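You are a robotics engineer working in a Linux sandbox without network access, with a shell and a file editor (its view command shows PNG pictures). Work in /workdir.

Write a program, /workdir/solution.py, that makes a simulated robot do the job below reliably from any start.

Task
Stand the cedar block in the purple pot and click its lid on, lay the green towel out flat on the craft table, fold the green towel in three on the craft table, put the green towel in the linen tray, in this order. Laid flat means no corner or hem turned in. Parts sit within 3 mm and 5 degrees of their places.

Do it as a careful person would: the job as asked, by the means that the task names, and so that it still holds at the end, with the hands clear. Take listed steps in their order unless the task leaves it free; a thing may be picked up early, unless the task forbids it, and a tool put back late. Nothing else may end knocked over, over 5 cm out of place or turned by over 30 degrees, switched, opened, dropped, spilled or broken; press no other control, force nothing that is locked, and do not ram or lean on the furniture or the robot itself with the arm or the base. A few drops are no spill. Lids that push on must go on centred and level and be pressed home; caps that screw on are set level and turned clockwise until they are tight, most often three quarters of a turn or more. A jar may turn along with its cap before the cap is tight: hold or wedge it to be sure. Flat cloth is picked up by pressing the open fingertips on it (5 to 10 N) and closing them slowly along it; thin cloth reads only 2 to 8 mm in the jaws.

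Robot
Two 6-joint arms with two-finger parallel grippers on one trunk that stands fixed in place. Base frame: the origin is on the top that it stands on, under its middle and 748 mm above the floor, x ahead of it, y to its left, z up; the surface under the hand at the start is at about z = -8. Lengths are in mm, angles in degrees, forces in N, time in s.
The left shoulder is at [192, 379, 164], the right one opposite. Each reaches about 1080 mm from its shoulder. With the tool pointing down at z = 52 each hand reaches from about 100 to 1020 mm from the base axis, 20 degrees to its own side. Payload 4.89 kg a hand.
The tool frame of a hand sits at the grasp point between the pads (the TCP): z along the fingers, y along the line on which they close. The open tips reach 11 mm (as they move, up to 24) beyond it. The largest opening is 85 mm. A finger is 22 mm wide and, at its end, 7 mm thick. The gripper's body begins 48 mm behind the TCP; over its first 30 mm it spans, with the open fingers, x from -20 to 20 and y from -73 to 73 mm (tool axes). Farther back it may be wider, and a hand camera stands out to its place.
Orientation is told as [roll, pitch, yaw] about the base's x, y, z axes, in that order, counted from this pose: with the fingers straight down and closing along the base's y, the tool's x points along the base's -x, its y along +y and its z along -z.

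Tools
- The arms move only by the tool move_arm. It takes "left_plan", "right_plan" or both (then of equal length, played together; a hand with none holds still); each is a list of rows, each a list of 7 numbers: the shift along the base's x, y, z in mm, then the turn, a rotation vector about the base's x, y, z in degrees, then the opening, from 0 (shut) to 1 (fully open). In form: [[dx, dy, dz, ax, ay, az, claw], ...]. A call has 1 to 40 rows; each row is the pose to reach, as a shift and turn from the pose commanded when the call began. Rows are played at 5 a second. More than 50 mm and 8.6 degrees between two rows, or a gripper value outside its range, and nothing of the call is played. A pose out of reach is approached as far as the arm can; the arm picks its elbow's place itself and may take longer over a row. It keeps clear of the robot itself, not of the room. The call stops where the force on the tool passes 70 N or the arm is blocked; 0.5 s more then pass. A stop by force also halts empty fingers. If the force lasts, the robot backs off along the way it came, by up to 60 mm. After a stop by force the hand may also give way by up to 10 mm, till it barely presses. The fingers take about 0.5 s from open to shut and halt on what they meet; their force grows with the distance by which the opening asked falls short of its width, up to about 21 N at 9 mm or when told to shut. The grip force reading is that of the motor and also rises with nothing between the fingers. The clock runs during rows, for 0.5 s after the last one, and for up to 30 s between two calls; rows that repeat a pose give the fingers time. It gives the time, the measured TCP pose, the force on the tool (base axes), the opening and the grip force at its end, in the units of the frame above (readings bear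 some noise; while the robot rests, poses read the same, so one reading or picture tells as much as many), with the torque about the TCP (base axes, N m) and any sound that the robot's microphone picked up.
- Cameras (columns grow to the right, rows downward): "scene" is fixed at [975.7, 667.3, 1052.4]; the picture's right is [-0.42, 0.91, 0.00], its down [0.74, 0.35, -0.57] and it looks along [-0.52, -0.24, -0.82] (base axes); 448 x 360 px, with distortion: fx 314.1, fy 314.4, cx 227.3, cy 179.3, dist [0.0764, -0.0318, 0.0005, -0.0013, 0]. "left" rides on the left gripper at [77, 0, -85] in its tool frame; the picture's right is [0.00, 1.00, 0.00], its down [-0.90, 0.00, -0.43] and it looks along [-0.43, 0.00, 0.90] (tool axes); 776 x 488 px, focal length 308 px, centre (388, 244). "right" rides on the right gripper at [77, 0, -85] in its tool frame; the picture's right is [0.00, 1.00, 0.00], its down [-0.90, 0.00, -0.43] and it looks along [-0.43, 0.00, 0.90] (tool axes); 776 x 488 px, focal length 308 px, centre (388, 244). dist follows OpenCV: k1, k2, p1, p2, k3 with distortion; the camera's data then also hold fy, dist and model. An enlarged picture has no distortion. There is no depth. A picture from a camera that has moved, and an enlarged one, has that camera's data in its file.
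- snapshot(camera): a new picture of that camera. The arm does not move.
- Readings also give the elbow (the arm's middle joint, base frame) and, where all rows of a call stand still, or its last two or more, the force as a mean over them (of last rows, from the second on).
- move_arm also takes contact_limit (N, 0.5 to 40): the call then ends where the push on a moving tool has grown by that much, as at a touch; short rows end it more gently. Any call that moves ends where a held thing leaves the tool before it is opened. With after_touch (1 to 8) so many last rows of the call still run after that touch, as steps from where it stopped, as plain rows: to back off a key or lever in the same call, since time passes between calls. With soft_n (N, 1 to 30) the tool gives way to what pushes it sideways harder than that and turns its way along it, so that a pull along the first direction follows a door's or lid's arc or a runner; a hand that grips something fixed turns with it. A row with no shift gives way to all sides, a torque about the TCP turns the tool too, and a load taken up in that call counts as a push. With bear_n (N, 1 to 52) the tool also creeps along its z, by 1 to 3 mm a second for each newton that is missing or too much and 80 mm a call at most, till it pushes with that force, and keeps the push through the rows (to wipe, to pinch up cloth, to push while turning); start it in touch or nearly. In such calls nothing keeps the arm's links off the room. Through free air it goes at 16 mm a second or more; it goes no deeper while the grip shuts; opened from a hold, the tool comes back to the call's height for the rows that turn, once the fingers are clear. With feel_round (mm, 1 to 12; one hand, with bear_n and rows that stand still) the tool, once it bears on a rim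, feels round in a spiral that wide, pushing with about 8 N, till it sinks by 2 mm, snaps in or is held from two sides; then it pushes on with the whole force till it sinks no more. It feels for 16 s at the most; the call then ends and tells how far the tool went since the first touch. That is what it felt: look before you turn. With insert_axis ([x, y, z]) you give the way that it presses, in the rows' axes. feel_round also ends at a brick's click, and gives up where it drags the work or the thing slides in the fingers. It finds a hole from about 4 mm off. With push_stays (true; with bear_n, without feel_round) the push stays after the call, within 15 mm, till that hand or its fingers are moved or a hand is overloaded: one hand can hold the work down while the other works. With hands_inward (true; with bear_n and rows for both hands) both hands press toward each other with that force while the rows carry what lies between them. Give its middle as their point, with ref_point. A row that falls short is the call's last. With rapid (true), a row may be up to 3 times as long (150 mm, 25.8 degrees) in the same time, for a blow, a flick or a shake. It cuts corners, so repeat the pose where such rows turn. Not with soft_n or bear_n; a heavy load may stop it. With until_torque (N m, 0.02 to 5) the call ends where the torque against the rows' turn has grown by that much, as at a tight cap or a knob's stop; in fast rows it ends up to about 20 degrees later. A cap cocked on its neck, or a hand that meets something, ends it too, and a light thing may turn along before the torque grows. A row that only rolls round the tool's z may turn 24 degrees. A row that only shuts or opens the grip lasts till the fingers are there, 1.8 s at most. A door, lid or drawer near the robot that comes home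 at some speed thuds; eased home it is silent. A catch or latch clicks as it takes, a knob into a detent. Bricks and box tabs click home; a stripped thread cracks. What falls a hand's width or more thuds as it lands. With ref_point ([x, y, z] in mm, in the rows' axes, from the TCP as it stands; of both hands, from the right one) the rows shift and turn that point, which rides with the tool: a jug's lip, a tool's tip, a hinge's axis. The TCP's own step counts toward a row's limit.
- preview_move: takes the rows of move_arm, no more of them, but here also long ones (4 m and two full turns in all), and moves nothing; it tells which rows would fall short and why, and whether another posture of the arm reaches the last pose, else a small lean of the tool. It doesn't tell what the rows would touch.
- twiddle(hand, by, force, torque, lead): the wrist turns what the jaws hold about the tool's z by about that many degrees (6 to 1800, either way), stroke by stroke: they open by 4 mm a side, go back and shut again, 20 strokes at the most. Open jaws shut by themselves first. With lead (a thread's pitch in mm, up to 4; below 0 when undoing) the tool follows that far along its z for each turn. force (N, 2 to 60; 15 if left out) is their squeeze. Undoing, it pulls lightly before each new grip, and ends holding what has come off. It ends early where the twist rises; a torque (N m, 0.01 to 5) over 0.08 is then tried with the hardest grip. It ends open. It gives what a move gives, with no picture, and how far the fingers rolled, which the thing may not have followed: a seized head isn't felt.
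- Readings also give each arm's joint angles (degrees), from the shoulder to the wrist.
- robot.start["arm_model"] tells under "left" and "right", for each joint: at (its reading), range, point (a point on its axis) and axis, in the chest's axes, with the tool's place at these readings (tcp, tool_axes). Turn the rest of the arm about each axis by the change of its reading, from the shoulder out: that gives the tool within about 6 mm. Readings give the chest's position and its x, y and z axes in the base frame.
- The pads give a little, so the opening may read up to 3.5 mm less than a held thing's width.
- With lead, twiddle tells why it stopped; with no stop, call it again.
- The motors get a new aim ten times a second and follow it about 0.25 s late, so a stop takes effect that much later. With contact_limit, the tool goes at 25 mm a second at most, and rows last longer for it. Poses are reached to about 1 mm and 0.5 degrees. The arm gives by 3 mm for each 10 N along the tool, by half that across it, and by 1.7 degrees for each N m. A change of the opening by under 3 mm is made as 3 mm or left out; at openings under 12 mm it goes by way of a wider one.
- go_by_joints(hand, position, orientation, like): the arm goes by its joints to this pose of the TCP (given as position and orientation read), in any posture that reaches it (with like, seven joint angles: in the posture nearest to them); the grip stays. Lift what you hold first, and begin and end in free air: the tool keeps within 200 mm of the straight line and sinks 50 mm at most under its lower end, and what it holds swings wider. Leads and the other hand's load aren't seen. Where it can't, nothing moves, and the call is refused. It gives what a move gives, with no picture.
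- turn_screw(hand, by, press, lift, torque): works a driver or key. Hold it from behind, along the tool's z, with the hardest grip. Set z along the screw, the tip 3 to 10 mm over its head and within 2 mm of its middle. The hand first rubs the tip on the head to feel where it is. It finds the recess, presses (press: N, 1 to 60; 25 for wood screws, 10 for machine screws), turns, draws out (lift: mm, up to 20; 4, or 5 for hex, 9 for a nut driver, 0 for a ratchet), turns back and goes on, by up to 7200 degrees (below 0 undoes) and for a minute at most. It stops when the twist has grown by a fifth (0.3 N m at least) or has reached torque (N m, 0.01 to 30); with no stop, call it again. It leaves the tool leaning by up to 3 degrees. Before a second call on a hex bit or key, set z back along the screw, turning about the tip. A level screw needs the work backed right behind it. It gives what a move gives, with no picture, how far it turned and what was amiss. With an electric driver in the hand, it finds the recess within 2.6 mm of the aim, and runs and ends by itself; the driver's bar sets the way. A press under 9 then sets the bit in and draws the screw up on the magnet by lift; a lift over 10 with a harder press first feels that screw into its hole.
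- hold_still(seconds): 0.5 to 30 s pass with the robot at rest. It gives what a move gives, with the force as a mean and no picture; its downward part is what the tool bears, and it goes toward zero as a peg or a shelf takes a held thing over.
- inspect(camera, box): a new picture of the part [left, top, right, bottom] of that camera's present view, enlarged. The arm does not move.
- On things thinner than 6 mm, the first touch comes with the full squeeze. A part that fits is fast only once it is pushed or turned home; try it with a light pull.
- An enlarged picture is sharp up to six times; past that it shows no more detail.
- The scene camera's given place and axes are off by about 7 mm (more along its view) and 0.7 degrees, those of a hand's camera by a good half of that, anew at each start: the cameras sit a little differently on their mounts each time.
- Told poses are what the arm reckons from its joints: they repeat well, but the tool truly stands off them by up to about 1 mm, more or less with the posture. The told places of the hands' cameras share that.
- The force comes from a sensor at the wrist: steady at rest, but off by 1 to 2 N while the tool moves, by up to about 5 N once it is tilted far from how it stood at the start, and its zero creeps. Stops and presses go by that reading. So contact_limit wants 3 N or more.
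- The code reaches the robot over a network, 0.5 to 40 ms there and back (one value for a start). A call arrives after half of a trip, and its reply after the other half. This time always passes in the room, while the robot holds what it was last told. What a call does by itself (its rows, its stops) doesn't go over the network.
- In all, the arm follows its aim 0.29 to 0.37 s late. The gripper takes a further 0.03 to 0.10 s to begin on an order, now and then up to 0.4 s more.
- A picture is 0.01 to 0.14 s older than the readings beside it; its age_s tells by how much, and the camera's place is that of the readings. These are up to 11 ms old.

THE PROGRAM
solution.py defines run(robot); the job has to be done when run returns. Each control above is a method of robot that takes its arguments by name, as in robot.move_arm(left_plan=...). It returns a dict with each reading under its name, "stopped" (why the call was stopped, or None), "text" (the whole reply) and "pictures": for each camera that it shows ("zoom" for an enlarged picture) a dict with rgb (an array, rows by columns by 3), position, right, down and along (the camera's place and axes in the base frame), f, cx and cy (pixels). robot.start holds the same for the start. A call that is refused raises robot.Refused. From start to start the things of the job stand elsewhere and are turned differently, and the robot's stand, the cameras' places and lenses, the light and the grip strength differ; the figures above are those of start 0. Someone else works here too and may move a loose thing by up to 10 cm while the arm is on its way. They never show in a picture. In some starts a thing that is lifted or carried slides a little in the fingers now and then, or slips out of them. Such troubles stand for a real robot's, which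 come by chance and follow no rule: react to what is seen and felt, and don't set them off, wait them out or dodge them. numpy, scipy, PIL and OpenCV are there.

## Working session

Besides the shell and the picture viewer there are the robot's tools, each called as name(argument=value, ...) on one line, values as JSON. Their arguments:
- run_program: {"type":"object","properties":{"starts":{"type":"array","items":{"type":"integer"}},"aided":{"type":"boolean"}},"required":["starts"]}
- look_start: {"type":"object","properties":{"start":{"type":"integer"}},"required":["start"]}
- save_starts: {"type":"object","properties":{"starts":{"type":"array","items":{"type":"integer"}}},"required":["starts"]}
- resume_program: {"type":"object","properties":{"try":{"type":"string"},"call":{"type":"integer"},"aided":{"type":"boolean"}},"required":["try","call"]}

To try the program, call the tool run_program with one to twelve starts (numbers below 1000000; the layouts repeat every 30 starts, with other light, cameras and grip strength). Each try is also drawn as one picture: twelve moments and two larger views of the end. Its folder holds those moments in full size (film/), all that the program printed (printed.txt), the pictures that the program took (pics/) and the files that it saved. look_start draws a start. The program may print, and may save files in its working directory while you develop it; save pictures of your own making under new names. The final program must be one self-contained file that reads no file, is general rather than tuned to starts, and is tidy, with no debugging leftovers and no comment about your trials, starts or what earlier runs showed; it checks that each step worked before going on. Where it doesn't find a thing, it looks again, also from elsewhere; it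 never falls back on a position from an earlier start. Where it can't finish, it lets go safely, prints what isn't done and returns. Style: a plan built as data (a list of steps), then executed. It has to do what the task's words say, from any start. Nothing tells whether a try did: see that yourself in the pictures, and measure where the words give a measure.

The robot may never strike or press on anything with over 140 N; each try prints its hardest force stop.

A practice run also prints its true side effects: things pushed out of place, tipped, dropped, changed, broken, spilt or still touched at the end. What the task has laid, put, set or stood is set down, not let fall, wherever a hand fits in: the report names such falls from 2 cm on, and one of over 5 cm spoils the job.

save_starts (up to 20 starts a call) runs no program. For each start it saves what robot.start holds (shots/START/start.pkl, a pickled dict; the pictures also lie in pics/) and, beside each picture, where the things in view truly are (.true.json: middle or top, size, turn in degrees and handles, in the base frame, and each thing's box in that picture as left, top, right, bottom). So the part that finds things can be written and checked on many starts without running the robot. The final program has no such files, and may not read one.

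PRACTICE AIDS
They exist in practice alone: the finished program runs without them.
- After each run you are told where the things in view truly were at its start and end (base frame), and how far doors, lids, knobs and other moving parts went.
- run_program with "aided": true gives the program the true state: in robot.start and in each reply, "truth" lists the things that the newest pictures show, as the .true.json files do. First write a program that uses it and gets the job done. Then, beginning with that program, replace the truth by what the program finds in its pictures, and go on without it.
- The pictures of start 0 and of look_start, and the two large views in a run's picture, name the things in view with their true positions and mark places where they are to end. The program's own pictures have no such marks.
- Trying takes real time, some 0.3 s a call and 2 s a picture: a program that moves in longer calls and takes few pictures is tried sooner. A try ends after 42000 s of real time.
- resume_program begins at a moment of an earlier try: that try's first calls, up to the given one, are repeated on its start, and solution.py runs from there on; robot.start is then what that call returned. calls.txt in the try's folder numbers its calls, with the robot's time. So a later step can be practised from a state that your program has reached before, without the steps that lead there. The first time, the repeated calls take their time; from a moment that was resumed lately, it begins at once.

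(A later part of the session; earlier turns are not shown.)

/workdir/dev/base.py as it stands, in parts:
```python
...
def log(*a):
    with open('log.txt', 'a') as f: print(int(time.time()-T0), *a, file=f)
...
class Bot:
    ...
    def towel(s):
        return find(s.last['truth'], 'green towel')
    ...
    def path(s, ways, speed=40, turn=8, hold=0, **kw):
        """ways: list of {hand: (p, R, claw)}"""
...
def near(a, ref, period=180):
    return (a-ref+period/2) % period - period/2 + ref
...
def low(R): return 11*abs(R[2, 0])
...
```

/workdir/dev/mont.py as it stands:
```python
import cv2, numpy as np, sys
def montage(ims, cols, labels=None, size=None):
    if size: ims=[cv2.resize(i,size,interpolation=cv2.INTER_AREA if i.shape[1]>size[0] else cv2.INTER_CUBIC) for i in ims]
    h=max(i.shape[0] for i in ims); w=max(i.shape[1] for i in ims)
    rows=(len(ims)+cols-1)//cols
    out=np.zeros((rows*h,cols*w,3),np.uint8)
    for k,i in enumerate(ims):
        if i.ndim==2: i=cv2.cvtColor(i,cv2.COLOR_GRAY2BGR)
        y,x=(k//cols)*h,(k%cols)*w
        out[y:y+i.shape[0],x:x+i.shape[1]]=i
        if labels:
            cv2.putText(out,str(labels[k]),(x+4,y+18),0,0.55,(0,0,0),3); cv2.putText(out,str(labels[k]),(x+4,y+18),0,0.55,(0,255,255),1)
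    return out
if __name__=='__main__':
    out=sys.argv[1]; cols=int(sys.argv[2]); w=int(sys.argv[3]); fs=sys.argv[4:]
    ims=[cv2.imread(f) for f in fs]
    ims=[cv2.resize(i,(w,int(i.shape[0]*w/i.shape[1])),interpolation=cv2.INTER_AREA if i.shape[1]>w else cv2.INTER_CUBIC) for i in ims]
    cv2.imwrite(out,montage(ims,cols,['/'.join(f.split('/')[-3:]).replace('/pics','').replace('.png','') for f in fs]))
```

View /workdir/view/a.png

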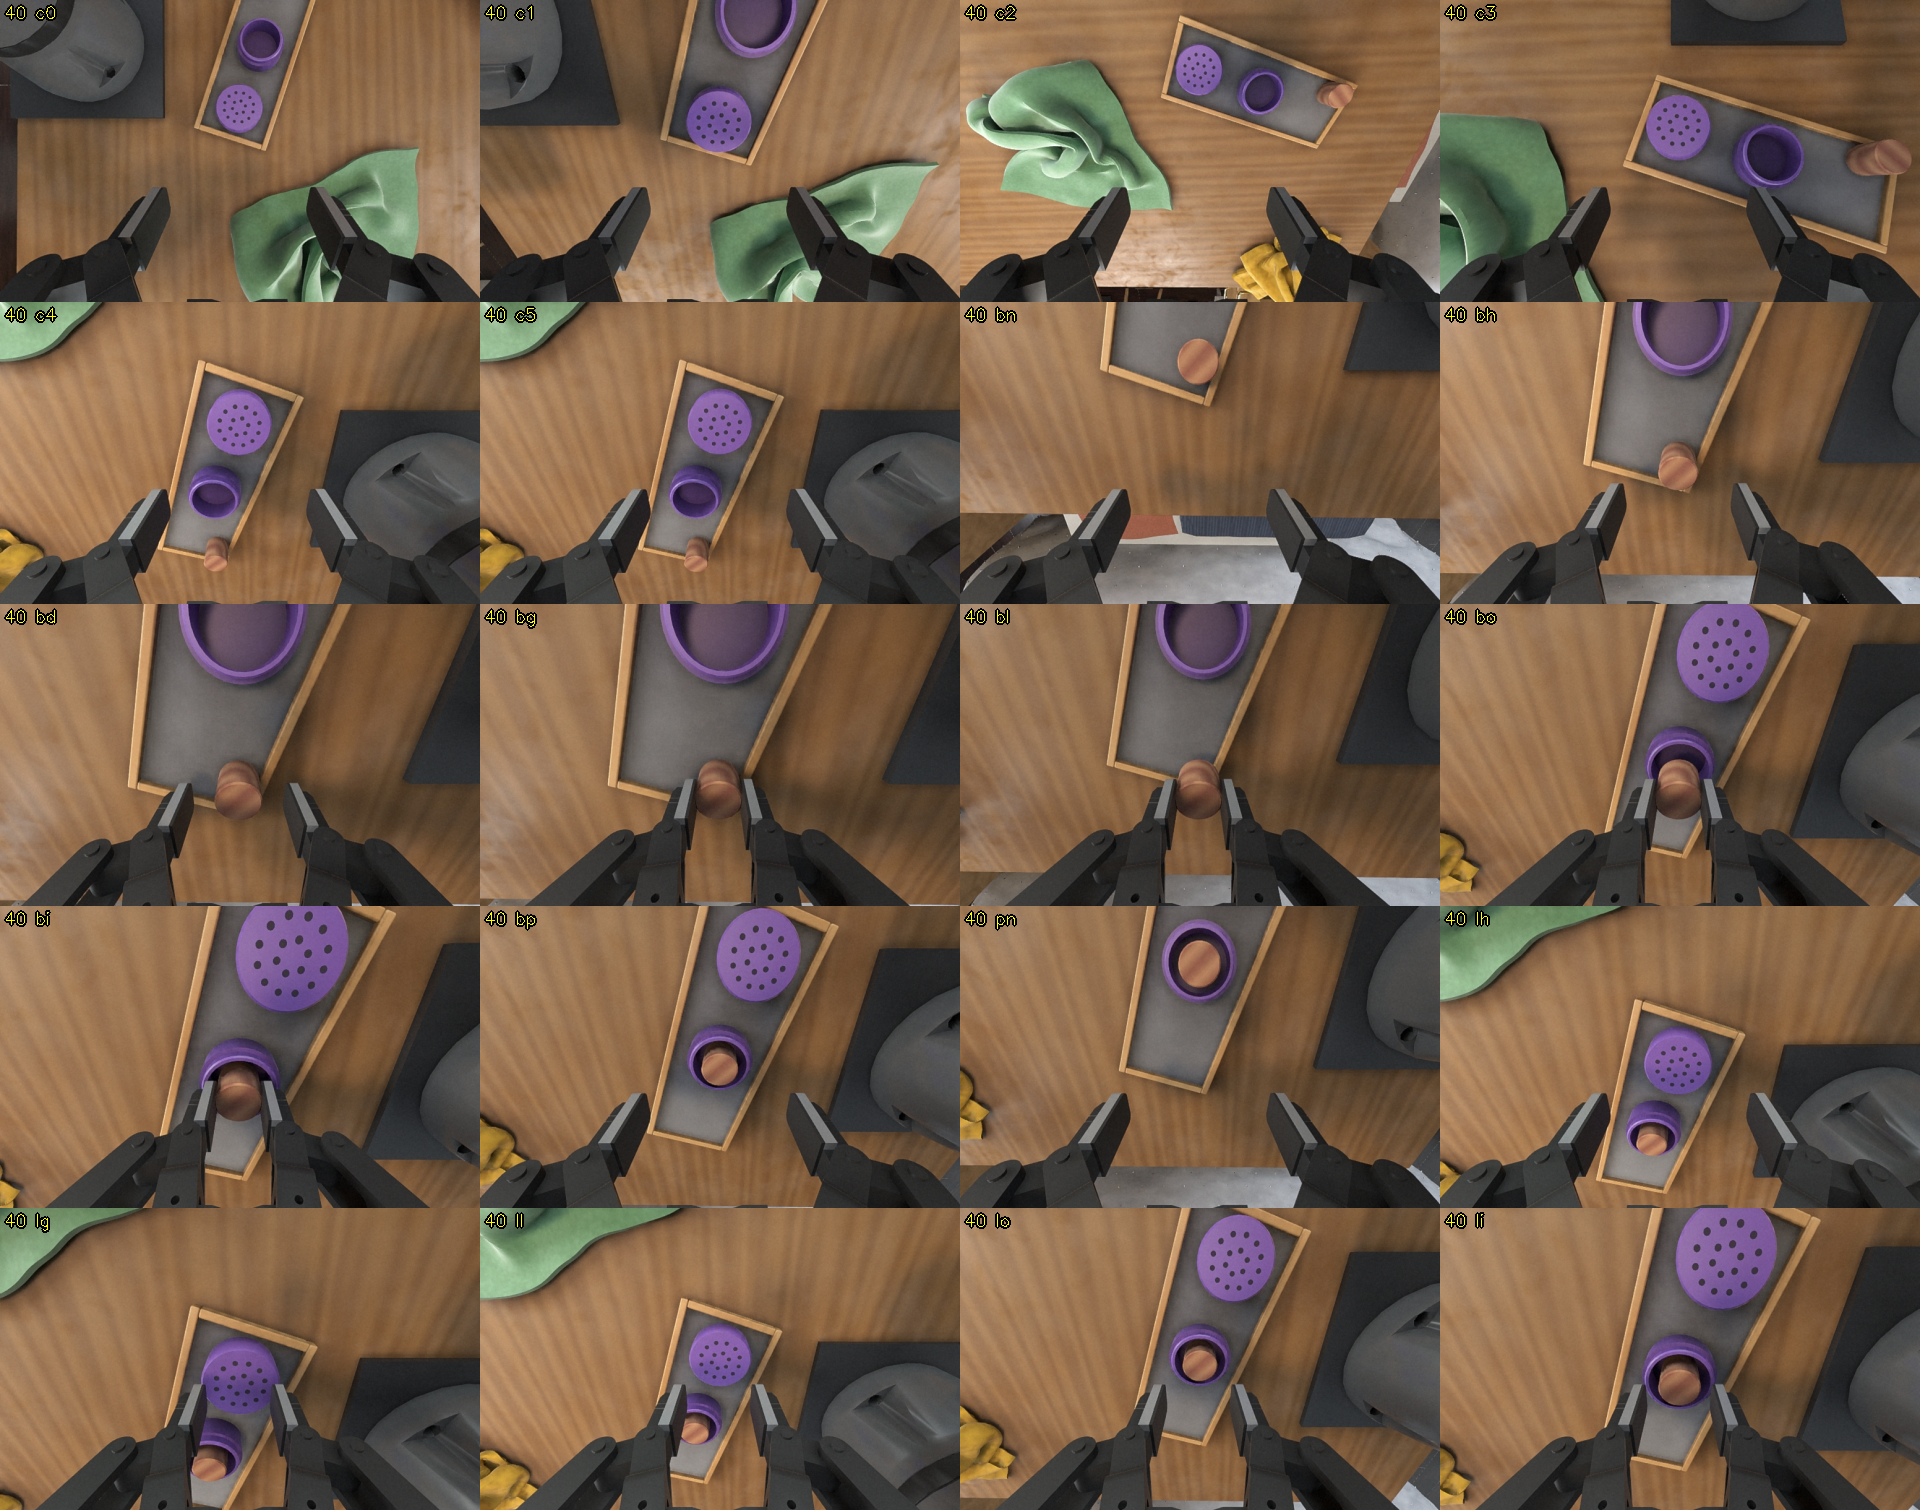

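```bash
cd /workdir && python3 - <<'E'
import pickle,cv2,sys,glob,json,numpy as np
np.set_printoptions(precision=2,suppress=True)
s=pickle.load(open('shots/0/start.pkl','rb'))
print(s.keys())
for h in ('left','right'):
    m=s['arm_model'][h]
    print(h, m if not isinstance(m,dict) else {k:v for k,v in m.items()})
z=glob.glob('runs/012_start8/pics/*zoom*.png')[:2]
for f in z: print(f,cv2.imread(f).shape, open(f[:-3]+'json').read()[:400])
print(json.load(open('shots/10/pics/000_scene.true.json')))
def proj(p,X):
    d=np.array(X)-p['position']; return int(p['cx']+p['f']*d@p['right']/(d@p['along'])),int(p['cy']+p['f']*d@p['down']/(d@p['along']))
for st in (31,40,58,77,85,109):
    sh=pickle.load(open(f'runs/013_start{st}/shots.pkl','rb'))
    for t,p,K,tcp,R in sh[:1]:
        im=cv2.imdecode(p['rgb'],1).astype(float)
        out=[]
        for n,off in (('cedar block',[0,0,15]),('cedar block',[120,0,-21]),('vented lid',[0,0,11]),('moth guard pot',[0,0,13]),('green towel',[0,0,0])):
            u,v=proj(p,np.array(K[n]['centre'])+off); c=np.median(im[v-4:v+5,u-4:u+5].reshape(-1,3),0); out.append(f"{c} {np.log(c[0]/c[1]):.2f} {np.log(c[1]/c[2]):.2f}")
        print(st,' | '.join(out))
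E
```

```text
dict_keys(['stopped', 'text', 't', 'left_position', 'left_orientation', 'left_contact_force', 'left_wrist_torque', 'left_opening', 'left_grip_force', 'left_joint angles', 'left_elbow', 'right_position', 'right_orientation', 'right_contact_force', 'right_wrist_torque', 'right_opening', 'right_grip_force', 'right_joint angles', 'right_elbow', 'chest position', 'chest axes', 'pictures', 'arm_model'])
left {'at': [-72.78, 2.57, 0.01, 95.1, 97.63, 89.99, -72.75], 'range': [[-170.0, 170.0], [-95.0, 112.0], [0.0, 0.0], [2.0, 164.0], [-66.0, 273.0], [-170.0, 170.0], [-175.0, 175.0]], 'point': [[60.0, 420.0, 0.0], [191.8, 379.2, 0.0], [191.8, 379.2, 0.0], [72.3, 436.1, 424.6], [187.3, 807.2, 372.3], [308.6, 769.6, 372.3], [338.2, 865.1, 272.3]], 'axis': [[0.0, 0.0, -1.0], [-0.9552, 0.296, 0.0], [0.0, 0.0, 0.0], [-0.9552, 0.296, 0.0], [0.9552, -0.296, 0.0], [0.296, 0.9552, -0.0005], [0.0, 0.0005, 1.0]], 'slides': [False, False, False, False, False, False, False], 'tcp': [338.2, 865.0, 130.2], 'tool_axes': [[-1.0, -0.0005, 0.0], [-0.0005, 1.0, -0.0005], [0.0, -0.0005, -1.0]]}
right {'at': [16.96, 9.2, 0.0, 94.73, 103.94, 89.96, 16.96], 'range': [[-170.0, 170.0], [-95.0, 112.0], [0.0, 0.0], [2.0, 164.0], [-66.0, 273.0], [-170.0, 170.0], [-175.0, 175.0]], 'point': [[60.0, -420.0, 0.0], [19.7, -288.0, 0.0], [19.7, -288.0, 0.0], [123.0, -393.5, 419.6], [486.9, -282.5, 325.2], [449.8, -161.0, 325.2], [545.5, -131.8, 225.2]], 'axis': [[0.0, 0.0, 1.0], [-0.2917, 0.9565, 0.0], [0.0, 0.0, 0.0], [-0.2917, 0.9565, 0.0], [0.2917, -0.9565, 0.0], [-0.9565, -0.2917, -0.0001], [-0.0001, 0.0006, -1.0]], 'slides': [False, False, False, False, False, False, False], 'tcp': [545.4, -131.7, 83.1], 'tool_axes': [[-1.0, 0.0, 0.0001], [0.0, 1.0, 0.0006], [-0.0001, 0.0006, -1.0]]}
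runs/012_start8/pics/199_zoom.png (358, 448, 3) {"position": [1191.0, -32.7, 948.4], "right": [0.1528, 0.9883, 0.0], "down": [0.7018, -0.1085, -0.7041], "along": [-0.6958, 0.1076, -0.7101], "f": 650.7, "cx": 403.2, "cy": 142.5, "age_s": 0.038}
runs/012_start8/pics/197_zoom.png (358, 448, 3) {"position": [1191.0, -32.7, 948.4], "right": [0.1528, 0.9883, 0.0], "down": [0.7018, -0.1085, -0.7041], "along": [-0.6958, 0.1076, -0.7101], "f": 650.7, "cx": 403.2, "cy": 142.5, "age_s": 0.098}
{'time_s': 0.0, 'things': [{'name': 'moth guard pot', 'centre': [288.0, 413.0, 16.0], 'size': [58.0, 58.0, 26.0], 'yaw': -108.0, 'tilt': 0, 'foot_top_z': [3.0, 29.0], 'box': [251, 172, 265, 186]}, {'name': 'cedar block', 'centre': [290.0, 510.0, 18.0], 'size': [30.0, 30.0, 30.0], 'yaw': -132.0, 'tilt': 0, 'foot_top_z': [3.0, 33.0], 'box': [277, 172, 285, 182]}, {'name': 'vented lid', 'centre': [261.0, 332.0, 15.0], 'size': [58.0, 58.0, 23.0], 'yaw': -108.0, 'tilt': 0, 'foot_top_z': [3.0, 26.0], 'box': [231, 169, 245, 182]}, {'name': 'green towel', 'centre': [356.0, 133.0, 20.0], 'corners': [[495.0, 283.0, 10.0], [258.0, 195.0, 4.0], [291.0, 40.0, 10.0], [442.0, 1.0, 18.0]], 'top_z': 76.0, 'own_corners': [[288.0, 101.0, 0.0], [323.0, 28.0, 0.0], [442.0, 1.0, 18.0], [495.0, 283.0, 10.0]], 'lies_open': 0.34, 'box': [158, 173, 233, 231]}, {'name': 'craft table', 'top': [351.0, 90.0, -3.0], 'size': [1180.0, 780.0], 'yaw': -91.0}, {'name': 'linen', 'top': [339.0, -274.0, 3.0], 'size': [224.0, 354.0], 'yaw': -95.0}, {'name': 'linen tray', 'centre': [339.0, -274.0, 15.0], 'size': [236.0, 366.0, 35.0], 'yaw': -95.0, 'tilt': 0, 'foot_top_z': [-3.0, 32.0], 'box': [39, 166, 123, 249]}, {'name': 'beige project tray', 'centre': [566.0, 86.0, -130.0], 'size': [860.0, 330.0, 32.0], 'yaw': -91.0, 'tilt': 0, 'foot_top_z':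 [-146.0, -114.0], 'box': [61, 293, 301, 321]}]}
31 [207. 129.  93.] 0.47 0.33 | [181. 126.  82.] 0.36 0.43 | [170. 114. 180.] 0.40 -0.46 | [99. 70. 93.] 0.35 -0.28 | [ 92. 105.  72.] -0.13 0.38
40 [136.  93.  75.] 0.38 0.22 | [130.  96.  64.] 0.30 0.41 | [123.  92. 157.] 0.29 -0.53 | [43. 33. 59.] 0.26 -0.58 | [113. 130. 107.] -0.14 0.19
58 [200. 145. 117.] 0.32 0.21 | [167. 131.  97.] 0.24 0.30 | [151. 116. 199.] 0.26 -0.54 | [ 91.  75. 102.] 0.19 -0.31 | [153. 193. 169.] -0.23 0.13
77 [158. 110.  90.] 0.36 0.20 | [153. 113.  77.] 0.30 0.38 | [145. 108. 185.] 0.29 -0.54 | [52. 40. 72.] 0.26 -0.59 | [157. 194. 157.] -0.21 0.21
85 [191. 130.  96.] 0.38 0.30 | [171. 126.  80.] 0.31 0.45 | [152. 107. 174.] 0.35 -0.49 | [67. 47. 69.] 0.35 -0.38 | [153. 162. 137.] -0.06 0.17
109 [242. 151. 109.] 0.47 0.33 | [220. 152. 102.] 0.37 0.40 | [214. 152. 224.] 0.34 -0.39 | [158. 114. 143.] 0.33 -0.23 | [212. 227. 183.] -0.07 0.22
```

```bash
mkdir -p /workdir/src && cd /workdir && cat > src/s1_core.py <<'E'
"""Pots the cedar block, clicks the lid on, then flattens, folds and stows the towel.

Lengths are in mm, angles in degrees, forces in N, places in the robot's base frame.
"""
import math
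from collections import namedtuple

import cv2
import numpy as np
from scipy.optimize import least_squares
from scipy.spatial.transform import Rotation

HANDS = ('left', 'right')
OTHER = {'left': 'right', 'right': 'left'}
SIDE = {'left': 1, 'right': -1}
FINGERS_DOWN = np.diag([-1.0, 1.0, -1.0])
UP = np.array([0.0, 0.0, 1.0])
FULL_OPENING = 85.0
TIP_REACH = 24.0            # the shut fingertips stand this far beyond the TCP
FINGER_HALF_WIDTH = 11.0
CAMERA_IN_TOOL = np.array([77.0, 0.0, -85.0])
CAMERA_SLANT = 25.5


class Trouble(Exception):
    """A step did not come off; the plan may try it again."""


# ---------------------------------------------------------------- geometry

def unit(v):
    v = np.asarray(v, float)
    return v / max(np.linalg.norm(v), 1e-9)


def gap(a, b):
    """Distance between two points as seen from above."""
    return float(np.linalg.norm(np.asarray(a, float)[:2] - np.asarray(b, float)[:2]))


def bearing(v):
    return math.degrees(math.atan2(v[1], v[0]))


def heading(angle):
    return np.array([math.cos(math.radians(angle)), math.sin(math.radians(angle))])


def left_of(v):
    return np.array([-v[1], v[0]])


def nearest(angle, reference, period=360):
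    """The angle, shifted by whole periods, that lies closest to the reference."""
    return (angle - reference + period / 2) % period - period / 2 + reference


def at(xy, z):
    return np.array([xy[0], xy[1], z], float)


def tool_axes(yaw, *leans):
    """Fingers down at this yaw; each lean (direction, angle) tips the tool's top that way."""
    axes = Rotation.from_euler('z', yaw, degrees=True).as_matrix() @ FINGERS_DOWN
    for toward, angle in leans:
        axes = Rotation.from_rotvec(angle * at(left_of(unit(toward[:2])), 0), degrees=True).as_matrix() @ axes
    return axes


def turn_between(old, new):
    return Rotation.from_matrix(new @ old.T).as_rotvec(degrees=True)


Pose = namedtuple('Pose', 'tcp axes opening', defaults=(None, None, None))


def tips_at(point, axes, opening=None):
    """The pose with the middle of the shut fingertips over a point and their lowest edge at its height."""
    return Pose(point + UP * FINGER_HALF_WIDTH * abs(axes[2, 0]) - TIP_REACH * axes[:, 2], axes, opening)


def camera_at(point, yaw, slant=CAMERA_SLANT):
    """The pose that puts a hand's camera at a point; at the full slant it looks straight down."""
    axes = tool_axes(yaw, (heading(yaw), slant))
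    return Pose(point - axes @ CAMERA_IN_TOOL, axes, FULL_OPENING)


# ---------------------------------------------------------------- pictures

class View:
    """A picture with its camera, set right by the error found for that camera's mount."""

    def __init__(self, picture, mount):
        told = np.column_stack([picture[name] for name in ('right', 'down', 'along')])
        self.picture = picture
        self.rgb = np.asarray(picture['rgb'])
        self.origin = np.asarray(picture['position']) + told @ mount[:3]
        self.axes = told @ Rotation.from_rotvec(mount[3:], degrees=True).as_matrix()
        self.focal = picture['f']
        self.centre = np.array([picture['cx'], picture['cy']]) - 0.5

    def pixel(self, points):
        local = (np.asarray(points, float) - self.origin) @ self.axes
        return self.centre + self.focal * local[..., :2] / np.maximum(local[..., 2:], 1.0)

    def on_level(self, pixels, z):
        flat = (np.asarray(pixels, float) - self.centre) / self.focal
        rays = np.concatenate([flat, np.ones_like(flat[..., :1])], -1) @ self.axes.T
        return self.origin + rays * (z - self.origin[2]) / rays[..., 2:]

    def from_above(self, grid, z):
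        """The picture as laid on a level plane; black where it does not reach."""
        pixels = self.pixel(grid.points(z)).astype(np.float32)
        return cv2.remap(self.rgb, pixels[..., 0], pixels[..., 1], cv2.INTER_LINEAR).astype(np.float32)


class Grid:
    """A level raster: rows run along x, columns along y."""

    def __init__(self, low, high, cell):
        self.low = np.asarray(low, float)[:2]
        self.cell = cell
        self.shape = tuple(np.round((np.asarray(high, float)[:2] - self.low) / cell).astype(int) + 1)

    def points(self, z):
        rows, columns = np.indices(self.shape)
        return np.dstack([self.low[0] + rows * self.cell, self.low[1] + columns * self.cell, np.full(self.shape, z)])

    def place(self, column_row):
        return self.low + self.cell * np.asarray(column_row, float)[..., ::-1]

    def cell_of(self, points):
        return np.round((np.asarray(points, float)[..., :2] - self.low) / self.cell).astype(np.int32)[..., ::-1]


E
cat > dev/t1.py <<'E'
import pickle,sys
sys.path.insert(0,'dev')
from mont import montage
exec(open('src/s1_core.py').read())
ims=[];lab=[]
for st in (31,40,58,77,85,109):
    sh=pickle.load(open(f'runs/013_start{st}/shots.pkl','rb'))
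    for t,p,K,tcp,R in sh:
        p['rgb']=cv2.imdecode(p['rgb'],1)
        v=View(p,np.zeros(6))
        n={'bn':'cedar block','bh':'cedar block','pn':'moth guard pot','bp':'moth guard pot','lh':'vented lid','oL1':'cedar block'}.get(t)
        if not n: continue
        c=np.array(K[n]['centre']); z=K[n]['foot_top_z'][1]
        h=45 if t!='oL1' else 135
        g=Grid(c-h,c+h,h/120); im=v.from_above(g,z)
        ims.append(im[:,:,::-1].astype(np.uint8)); lab.append(f'{st} {t}')
        if t in('oL1','bh'):
            l=np.log(cv2.GaussianBlur(im,(0,0),1.5)+5); pk=l[...,0]+l[...,2]-2*l[...,1]; rg=l[...,0]-l[...,1]
            ims.append(np.clip(np.dstack([0*pk,(rg-np.median(rg))*600+128,(pk-np.median(pk))*600+60]),0,255).astype(np.uint8)); lab.append('')
cv2.imwrite('view/a.png',montage(ims,8,lab))
E
python3 dev/t1.py
```

```text
(no output)
```

View /workdir/view/a.png

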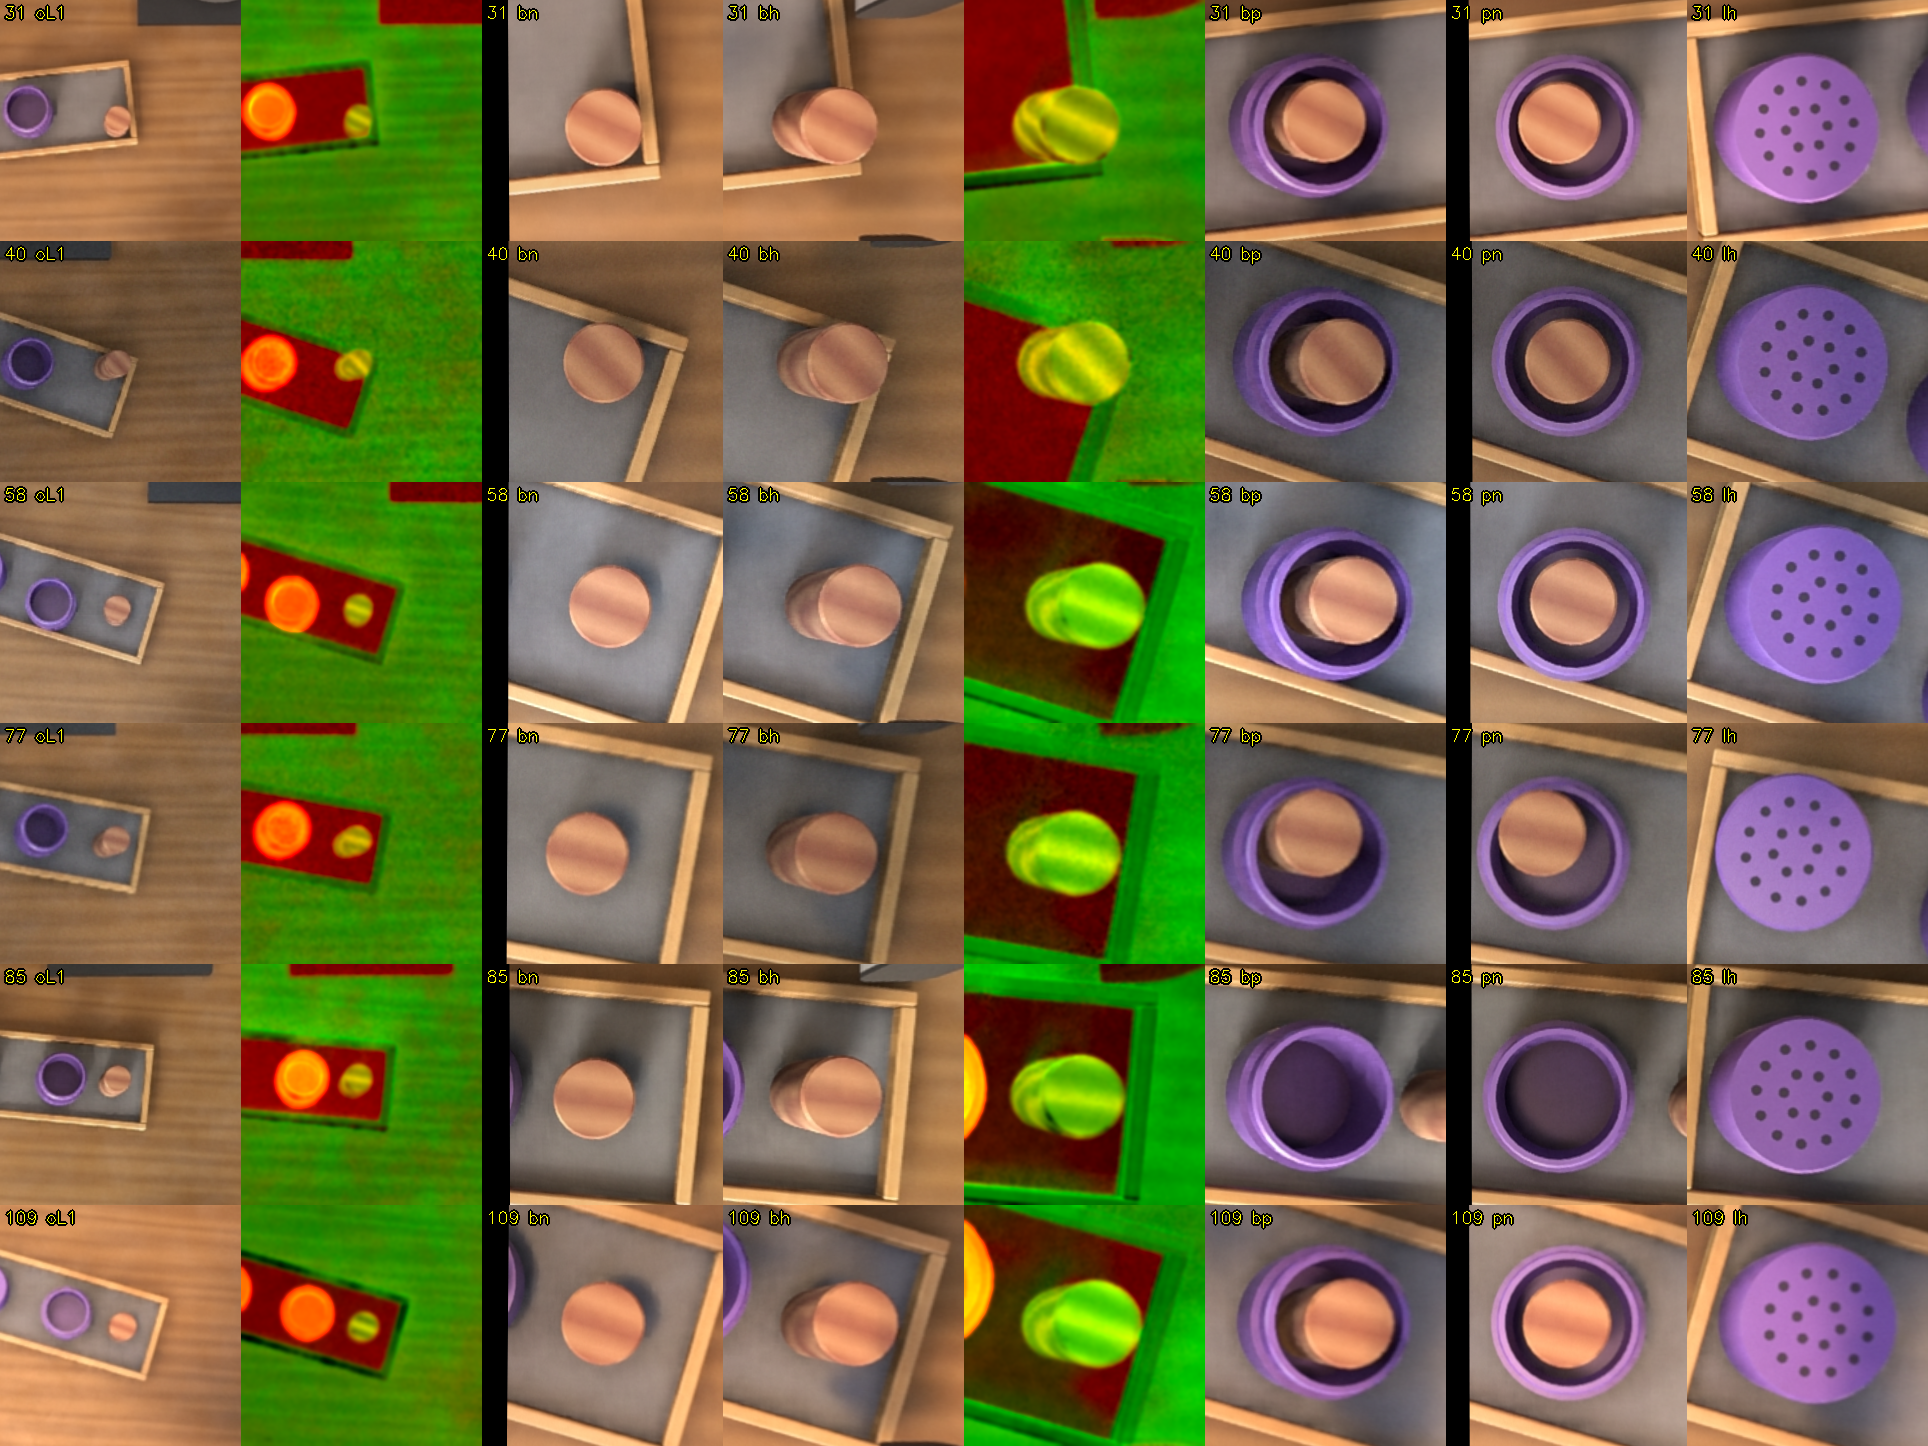

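```bash
cd /workdir && cat > src/s2_parts.py <<'E'
# ---------------------------------------------------------------- finding the pot, its lid and the block

Part = namedtuple('Part', 'name height width')
BLOCK = Part('cedar block', 30.0, 30.0)
POT = Part('pot', 26.0, 58.0)
LID = Part('lid', 23.0, 58.0)
BOARD_THICKNESS = 6.0
POT_FLOOR = 4.0
POT_MOUTH_RADIUS = 23.0
SHUT_POT_HEIGHT = 42.5
VENT_COUNT = 18
VENT_SPREAD = 15.0          # root mean square distance of the lid's holes from its middle


def log_colours(image, blur):
    logs = np.log(cv2.GaussianBlur(image, (0, 0), blur) + 6.0)
    return logs[..., 0], logs[..., 1], logs[..., 2]


def disc(radius):
    size = 2 * int(round(radius)) + 1
    return cv2.getStructuringElement(cv2.MORPH_ELLIPSE, (size, size))


def opened(mask, radius):
    return cv2.morphologyEx(mask.astype(np.uint8), cv2.MORPH_OPEN, disc(radius))


def closed(mask, radius):
    return cv2.morphologyEx(mask.astype(np.uint8), cv2.MORPH_CLOSE, disc(radius))


def grown(mask, radius):
    return cv2.dilate(mask.astype(np.uint8), disc(radius))


def outlines(mask):
    """The outer contours of a mask, largest first."""
    contours, _ = cv2.findContours(mask.astype(np.uint8), cv2.RETR_EXTERNAL, cv2.CHAIN_APPROX_NONE)
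    return sorted(contours, key=cv2.contourArea, reverse=True)


def filled(contour, shape):
    return cv2.fillPoly(np.zeros(shape[:2], np.uint8), [contour], 1)


def is_purple(image, blur):
    red, green, blue = log_colours(image, blur)
    return (blue - green > 0.1) & (red - green > 0.05) & (red + blue - 2 * green > 0.4)


def is_wood(image, blur):
    red, green, blue = log_colours(image, blur)
    return (red - green > 0.1) & (green - blue > 0.06) & (green - blue < 0.8) & (red > 3.9)


def cedar_tint(image, blur):
    """How much pinker than the table's wood each spot is; zero off wood and beside purple things."""
    red, green, blue = log_colours(image, blur)
    wood = is_wood(image, blur) & ~grown(is_purple(image, blur), 2 * blur).astype(bool)
    if not wood.any():
        return np.zeros_like(red)
    pink = red + blue - 2 * green
    ruddy = red - green > np.median((red - green)[wood]) - 0.04
    return np.where(wood & ruddy, np.clip(pink - np.median(pink[wood]), -0.1, 0.3), 0).astype(np.float32)


def spot_parts(view, grid, table):
    """Rough places of the purple things and of the likeliest cedar blocks on a raster."""
    image = view.from_above(grid, table + 25.0)
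    blur = 1.5 / grid.cell
    solid = np.zeros(grid.shape, np.uint8)
    cv2.fillPoly(solid, outlines(closed(is_purple(image, blur), 3 / grid.cell)), 1)
    depth = cv2.distanceTransform(solid, cv2.DIST_L2, 5) * grid.cell
    kernel = disc(12 / grid.cell).astype(np.float32)
    tint = cv2.filter2D(cedar_tint(image, blur), -1, kernel / kernel.sum())
    return peaks(depth, grid, 19.0, 42.0), peaks(tint, grid, 0.06, 40.0)


def peaks(score, grid, least, spacing, most=4):
    score, found = score.copy(), []
    while len(found) < most:
        _, best, _, spot = cv2.minMaxLoc(score)
        if best < least:
            break
        found.append(grid.place(spot))
        cv2.circle(score, spot, int(spacing / grid.cell), 0, -1)
    return found


def find_vents(view, near, z):
    """Middle and spread of the lid's holes near a place, or None if they are not all there."""
    grid = Grid(near[:2] - 50, near[:2] + 50, 0.33)
    image = view.from_above(grid, z)
    blue = log_colours(image, 1.2)[2]
    dents = cv2.morphologyEx(blue, cv2.MORPH_BLACKHAT, disc(11))
    face = cv2.erode(closed(is_purple(image, 1.2), 11), disc(6)).astype(bool)
    if not face.any():
        return None
    _, _, stats, middles = cv2.connectedComponentsWithStats(((dents > 0.28) & face).astype(np.uint8))
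    area = stats[:, cv2.CC_STAT_AREA] * grid.cell ** 2
    extent = stats[:, [cv2.CC_STAT_WIDTH, cv2.CC_STAT_HEIGHT]].max(1) * grid.cell
    holes = grid.place(middles[(area > 3) & (area < 30) & (extent < 7.5)])
    if len(holes) < VENT_COUNT:
        return None
    middle = np.median(holes, 0)
    for _ in range(3):
        ring = holes[np.argsort(np.linalg.norm(holes - middle, axis=1))[:VENT_COUNT]]
        middle = ring.mean(0)
    radii = np.sort(np.linalg.norm(ring - middle, axis=1))
    if np.ptp(radii[VENT_COUNT // 3:]) > 4.0:
        return None
    return middle, float(np.sqrt(np.mean(radii ** 2)))


def find_circle(view, near, z, radius, search):
    """Middle, radius and share of the rim seen, for the best round edge near a place."""
    half = radius + search + 5
    grid = Grid(near[:2] - half, near[:2] + half, 0.33)
    logs = np.dstack(log_colours(view.from_above(grid, z), 1.2))
    logs = np.dstack([logs.mean(2), 1.5 * (logs[..., 0] - logs[..., 1]), 1.5 * (logs[..., 2] - logs[..., 1])])
    along_x, along_y = np.gradient(logs, grid.cell, axis=(0, 1))
    xx, yy, xy = (along_x ** 2).sum(2), (along_y ** 2).sum(2), (along_x * along_y).sum(2)
    strength = xx + yy + 0.04 ** 2
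    reach = int((radius + 3) / grid.cell)
    dx, dy = np.mgrid[-reach:reach + 1, -reach:reach + 1] * grid.cell
    band = np.exp(-0.5 * ((np.hypot(dx, dy) - radius) / 0.5) ** 2)
    band /= band.sum()
    double = 2 * np.arctan2(dy, dx)
    score = (cv2.filter2D((xx - yy) / strength, -1, band * np.cos(double))
             + cv2.filter2D(2 * xy / strength, -1, band * np.sin(double)))
    score[np.linalg.norm(grid.points(z)[..., :2] - near[:2], axis=2) > search] = -1
    middle = grid.place(cv2.minMaxLoc(score)[3])

    spokes = np.array([heading(angle) for angle in range(0, 360, 4)])
    steps = radius + np.linspace(-1.5, 1.5, 31)
    cells = ((middle + spokes[:, None] * steps[:, None] - grid.low) / grid.cell).astype(np.float32)
    sxx, syy, sxy = (cv2.remap(m, cells[..., 1], cells[..., 0], cv2.INTER_CUBIC) for m in (xx, yy, xy))
    cos, sin = spokes[:, :1], spokes[:, 1:]
    edge = sxx * cos ** 2 + syy * sin ** 2 + 2 * sxy * cos * sin
    best = edge.argmax(1)
    sharp = (best > 0) & (best < len(steps) - 1) & (edge.max(1) > 0.04 ** 2)
    if sharp.sum() < 12:
        return middle, radius, 0.0
    rim = (middle + spokes * steps[best, None])[sharp]
    fit = least_squares(lambda c: np.linalg.norm(rim - c[:2], axis=1) - c[2], [*middle, radius],
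                        loss='cauchy', f_scale=0.2)
    return fit.x[:2], float(fit.x[2]), float((np.abs(fit.fun) < 0.45).sum() / len(spokes))


def fit_mount(sightings, guess):
    """The camera mount's error and the place of a mark, from (picture, pixel) sightings of that mark."""
    def misses(values):
        rays = []
        for picture, pixel in sightings:
            view = View(picture, values[:6])
            rays.append((view.pixel(values[6:]) - pixel) * np.linalg.norm(values[6:] - view.origin) / view.focal)
        return np.concatenate(rays)

    def cost(values):
        return np.concatenate([misses(values) / 0.3, values[:3] / 4.0, values[3:6] / 0.4, (values[8:] - guess[2]) / 0.7])

    fit = least_squares(cost, np.concatenate([np.zeros(6), guess]))
    return fit.x[:6], fit.x[6:], float(np.abs(misses(fit.x)).max()), fit.cost


E
cat > dev/t2.py <<'E'
import pickle,sys,time
exec(open('src/s1_core.py').read()+open('src/s2_parts.py').read())
np.set_printoptions(precision=2,suppress=True)
for st in (31,40,58,77,85,109):
    sh=pickle.load(open(f'runs/013_start{st}/shots.pkl','rb'))
    for t,p,K,tcp,R in sh: p['rgb']=cv2.imdecode(p['rgb'],1)
    K=sh[0][2]; zt=K['vented lid']['foot_top_z'][0]-6
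    print(st,[K[n]['centre'][:2] for n in('vented lid','moth guard pot','cedar block')])
    print('  spot',*spot_parts(View(sh[0][1],np.zeros(6)),Grid([60,-100],[620,640],1.5),zt))
    S=[]; c=np.array(K['vented lid']['centre'],float); c[2]=zt+29
    for t,p,K,tcp,R in sh:
        if t[0]=='c' or t=='oL1':
            v=View(p,np.zeros(6)); r=find_vents(v,c,c[2])
            if r: S.append((p,v.pixel(at(r[0],c[2]))))
            else: print('  novents',t)
    m,q,e,cost=fit_mount(S,c); print('  mount',m,q,e,cost, 'alt',fit_mount(S,c-[0,0,6])[2:])
    for t,p,K,tcp,R in sh:
        v=View(p,m)
        for n in {'bn':['cedar block'],'bh':['cedar block'],'bd':['cedar block'],'bl':['cedar block'],'bo':['cedar block','moth guard pot'],'pn':['moth guard pot','cedar block'],'bp':['moth guard pot','cedar block'],'lh':['vented lid','moth guard pot'],'ll':['vented lid'],'end':['vented lid']}.get(t,[]):
            c=np.array(K[n]['centre']); z=K[n]['foot_top_z'][1]
            r=find_vents(v,c,z) if n=='vented lid' else find_circle(v,c,z,15 if n=='cedar block' else 23,15)
            print('    ',t,n[:5],None if r is None else (r[0]-c[:2]),None if r is None else np.array(r[1:]),end='')
    print()
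E
python3 dev/t2.py
```

```text
31 [[275.0, 108.0], [267.0, 193.0], [280.0, 297.0]]
  spot [array([276. , 108.5]), array([267., 191.])] [array([378. , 582.5]), array([385.5, 498.5]), array([385.5, 539. ]), array([402. , 462.5])]
  mount [ 2.87  0.37 -3.59 -0.12 -0.01  0.01] [275.21 108.38  22.13] 0.2001158409843495 1.6582118057110595 alt (0.8203933525952953, np.float64(27.50343545467704))
     bn cedar [-0.09 -0.23] [14.98  0.82]     bh cedar [-0.56 -0.66] [15.    0.78]     bd cedar [-0.61 -1.3 ] [14.83  0.68]     bl cedar [-1.01 -1.61] [14.64  0.78]     bo cedar [-0.33 -0.96] [14.63  0.73]     bo moth  [-1.19  0.27] [22.83  0.66]     bp moth  [-0.93  0.04] [22.49  0.9 ]     bp cedar [-0.39 -0.66] [15.43  0.79]     pn moth  [-0.23 -0.15] [22.55  1.  ]     pn cedar [ 0.04 -0.57] [15.26  1.  ]     lh vente [0.05 0.72] [15.49]     lh moth  [-1.43  0.71] [22.4   0.79]     ll vente [-0.52 -0.04] [14.92]     end vente [0.02 0.03] [15.48]
40 [[261.0, 332.0], [288.0, 413.0], [290.0, 510.0]]
  spot [array([262.5, 329. ]), array([289.5, 410. ])] [array([291. , 504.5])]
  mount [-0.92 -1.04  2.41  0.06  0.5  -0.1 ] [260.71 332.67  22.51] 0.23583596492230283 2.9967803872352787 alt (0.9193107960467749, np.float64(32.019111891732436))
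     bn cedar [0.33 0.41] [14.93  0.8 ]     bh cedar [ 0.42 -0.11] [14.84  0.72]     bd cedar [ 0.38 -0.39] [14.75  0.8 ]     bl cedar [ 0.15 -1.  ] [14.7   0.64]     bo cedar [ 0.55 -0.96] [14.61  0.67]     bo moth  [-0.66  0.15] [22.68  0.71]     bp moth  [-0.56  0.39] [22.56  0.91]     bp cedar [-0.19  0.34] [15.23  0.78]     pn moth  [-0.35  0.11] [22.59  1.  ]     pn cedar [-0.22  0.42] [15.11  1.  ]     lh vente [-0.28  0.59] [15.44]     lh moth  [-0.94  0.37] [22.48  0.8 ]     ll vente [-0.41  0.57] [15.44]     end vente [-0.16  0.31] [15.44]
58 [[244.0, 127.0], [284.0, 209.0], [292.0, 285.0]]
  spot [array([252. , 123.5]), array([291. , 204.5])] [array([417., 494.]), array([417. , 582.5]), array([420., 533.]), array([450. , 471.5])]
  mount [-0.25 -5.38  2.73  0.14  0.29  0.28] [244.14 126.29  22.14] 0.39285985189775846 4.71677756293907 alt (0.7105440254506682, np.float64(30.43274789176248))
     bn cedar [ 0.75 -1.18] [15.11  1.  ]     bh cedar [ 0.82 -1.08] [15.1   0.91]     bd cedar [ 0.72 -1.26] [14.87  0.82]     bl cedar [ 0.31 -1.89] [14.76  0.64]     bo cedar [ 0.54 -1.81] [14.7   0.68]     bo moth  [-0.12 -0.38] [22.82  0.61]     bp moth  [-0.32 -0.23] [22.63  0.98]     bp cedar [-0.12 -1.17] [15.35  0.88]     pn moth  [-0.1  -1.05] [22.71  1.  ]     pn cedar [-0.08 -1.6 ] [15.21  0.99]     lh vente [-0.03 -0.19] [15.52]     lh moth  [ 0.18 -0.06] [22.54  0.76]     ll vente [-0.71 -0.4 ] [14.84]     end vente [-0.02 -0.53] [15.54]
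77 [[249.0, 338.0], [277.0, 421.0], [291.0, 500.0]]
  spot [array([246. , 330.5]), array([273. , 414.5])] [array([282. , 501.5])]
  novents oL1
  mount [ 2.58  0.62  6.19 -0.39  0.31  0.19] [248.74 337.35  27.76] 0.22595448779694088 2.9126003180870113 alt (0.7693168710326493, np.float64(22.505390377197138))
     bn cedar [ 0.22 -1.17] [15.12  0.99]     bh cedar [ 0.25 -1.65] [15.03  0.88]     bd cedar [ 0.19 -1.79] [14.78  0.81]     bl cedar [-0.33 -0.65] [14.8   0.61]     bo cedar [-0.46 -1.66] [14.71  0.67]     bo moth  [-0.22 -0.65] [22.6   0.69]     bp moth  [-0.06 -0.71] [22.38  0.8 ]     bp cedar [ 0.27 -0.54] [15.22  0.74]     pn moth  [-0.06 -0.55] [22.52  0.83]     pn cedar [-0.02  0.05] [15.09  0.91]     lh vente [-0.26 -0.82] [15.46]     lh moth  [ 0.14 -0.6 ] [22.23  0.82]     ll vente [-0.3  -0.87] [15.43]     end vente [-0.44 -1.  ] [15.43]
85 [[272.0, 233.0], [284.0, 336.0], [288.0, 397.0]]
  spot [array([267. , 228.5]), array([279., 332.])] [array([426., 572.]), array([426. , 633.5]), array([451.5, 602. ]), array([465. , 639.5])]
  mount [ 3.84 -1.    3.89 -0.56  0.12 -0.11] [271.35 232.65  20.27] 0.13771213796975668 2.343664954834724 alt (0.7620537498865858, np.float64(28.659052803021925))
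     bn cedar [ 1.5  -0.78] [14.82  0.98]     bh cedar [ 0.32 -0.87] [15.1   0.77]     bd cedar [ 0.39 -0.92] [14.96  0.72]     bl cedar [ 0.11 -0.36] [15.16  0.71]     bo cedar [-0.72 -0.44] [15.1   0.54]     bo moth  [ 2.12 -3.52] [22.9   0.46]     bp moth  [-0.03 -0.01] [22.76  0.68]     bp cedar [-0.44 -0.22] [15.11  0.7 ]     pn moth  [ 0.45 -0.52] [22.69  0.84]     pn cedar [ 0.07 -0.65] [15.12  0.74]     lh vente [-0.45 -0.17] [15.59]     lh moth  [-0.98  1.45] [22.65  0.64]     ll vente [0.54 0.56] [15.38]     end vente [-0.58 -0.36] [15.58]
109 [[279.0, 163.0], [308.0, 258.0], [325.0, 321.0]]
  spot [array([279., 164.]), array([309., 260.])] [array([436.5, 506. ]), array([438., 545.]), array([439.5, 584. ]), array([472.5, 525.5])]
  novents oL1
  mount [-0.12 -2.92  4.52 -0.11 -0.12 -0.07] [278.58 163.37  19.09] 0.2283681948888749 1.9925317707085466 alt (0.7666845193452765, np.float64(26.41155705961646))
     bn cedar [-0.34 -0.12] [15.25  1.  ]     bh cedar [-0.25  0.79] [15.38  0.92]     bd cedar [-0.44  1.1 ] [15.28  0.93]     bl cedar [-0.62  0.39] [15.1   0.64]     bo cedar [-0.41  0.35] [15.03  0.87]     bo moth  [-0.6   1.63] [23.02  0.67]     bp moth  [-0.82  1.74] [22.77  0.92]     bp cedar [-0.13  0.9 ] [15.71  0.89]     pn moth  [-0.54  0.42] [22.7  1. ]     pn cedar [-0.03 -0.35] [15.4  1. ]     lh vente [-0.56  0.99] [15.7]     lh moth  [-0.26  4.39] [22.7   0.79]     ll vente [0.43 1.07] [15.31]     end vente [-0.3   1.15] [15.73]
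```

```bash
cd /workdir && for s in 31 58 77 109; do grep -v TEXT runs/013_start$s/log.txt | sed -n '/bg/,$p' | cut -c1-150 | grep -E "moved|press|lg|ll" | sed -E 's/tcp.*//; s/\[.stopped.*//' ; echo; done 2>&1 | head -70
```

```text
34    moved cedar block [280.0, 297.0, 14.0] [280.0, 297.0, 48.0] 0 
37    moved cedar block [280.0, 297.0, 48.0] [267.0, 192.0, 47.0] 0 
41    moved cedar block [267.0, 192.0, 47.0] [267.0, 192.0, 21.0] 0 
44    moved cedar block [267.0, 192.0, 21.0] [265.0, 190.0, 18.0] 0 
52 lg 48.5 [275.3 108.   29.5] 54.4 [0.1, 0.2, 2.4]
54    moved vented lid [275.0, 108.0, 11.0] [275.0, 108.0, 50.0] 0 
54 ll 49.8 [274.9 108.1  68.8] 54.4 [0.0, -0.1, -0.2]
58    moved vented lid [275.0, 108.0, 50.0] [267.0, 193.0, 51.0] 0 
62    moved vented lid [267.0, 193.0, 51.0] [268.0, 193.0, 31.0] 0 
71 press 15 [268.1 192.8  65.4] [0.1, 0.3, 14.3] 
74 press 30 [268.8 192.6  64.2] [-1.9, 1.1, 29.0] 
76 press 48 [269.8 192.1  64. ] [-4.1, 2.2, 45.9] 

43    moved cedar block [291.0, 285.0, 15.0] [291.0, 285.0, 48.0] 0 
46    moved cedar block [291.0, 285.0, 48.0] [284.0, 209.0, 47.0] 0 
50    moved cedar block [284.0, 209.0, 47.0] [285.0, 209.0, 22.0] 0 
55    moved cedar block [285.0, 209.0, 22.0] [283.0, 209.0, 18.0] 0 
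64 lg 46.9 [244.6 127.1  29.6] 53.2 [-0.1, 0.5, 3.2]
67    moved vented lid [245.0, 127.0, 11.0] [245.0, 127.0, 50.0] 0 
67 ll 48.2 [244.5 127.1  69. ] 53.2 [0.6, 0.0, -0.1]
70    moved vented lid [245.0, 127.0, 50.0] [284.0, 209.0, 51.0] 0 
75    moved vented lid [284.0, 209.0, 51.0] [284.0, 209.0, 31.0] 0 
86 press 15 [284.5 208.1  66. ] [-0.5, 0.6, 14.6] 
89 press 30 [284.5 208.2  64.6] [-4.2, 2.3, 30.0] 
93 press 48 [284.7 208.1  64.3] [-8.2, 3.2, 47.6] 

35    moved cedar block [291.0, 499.0, 20.0] [291.0, 499.0, 52.0] 0 
37    moved cedar block [291.0, 499.0, 52.0] [277.0, 421.0, 52.0] 0 
40    moved cedar block [277.0, 421.0, 52.0] [277.0, 421.0, 33.0] 0 
44    moved cedar block [277.0, 421.0, 33.0] [270.0, 417.0, 24.0] 0 
50 lg 46.9 [259.  394.9  94.2] 42.4 [0.1, 0.5, 0.7]
52 ll 48.2 [259.  394.8 134. ] 42.8 [0.1, 0.4, -0.9]
64 press 15 [277.5 421.3  66.8] [0.1, 0.0, 0.8] 
66 press 30 [278.  421.4  61.9] [-1.6, -0.7, 8.1] 
67 press 48 [278.5 421.6  61.9] [-2.5, -1.5, 12.0] 

36    moved cedar block [325.0, 321.0, 11.0] [325.0, 321.0, 44.0] 0 
38    moved cedar block [325.0, 321.0, 44.0] [309.0, 258.0, 44.0] 0 
42    moved cedar block [309.0, 258.0, 44.0] [309.0, 258.0, 18.0] 0 
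46    moved cedar block [309.0, 258.0, 18.0] [308.0, 258.0, 15.0] 0 
54 lg 49.2 [278.7 163.   27. ] 53.9 [-0.2, -0.1, 3.8]
57    moved vented lid [278.0, 163.0, 8.0] [278.0, 163.0, 46.0] 0 
57 ll 50.6 [278.5 163.4  65.8] 53.9 [0.1, -0.1, -0.2]
60    moved vented lid [278.0, 163.0, 46.0] [308.0, 257.0, 47.0] 0 
64    moved vented lid [308.0, 257.0, 47.0] [308.0, 258.0, 32.0] 1 
73 press 15 [309.4 257.7  62.5] [-0.3, -0.3, 14.5] 
76 press 30 [309.9 257.4  61.1] [-2.8, 0.3, 29.4] 
79 press 48 [311.2 257.1  60.8] [-4.3, -0.2, 45.8] 
82    moved vented lid [308.0, 258.0, 32.0] [309.0, 258.0, 27.0] 0 
```

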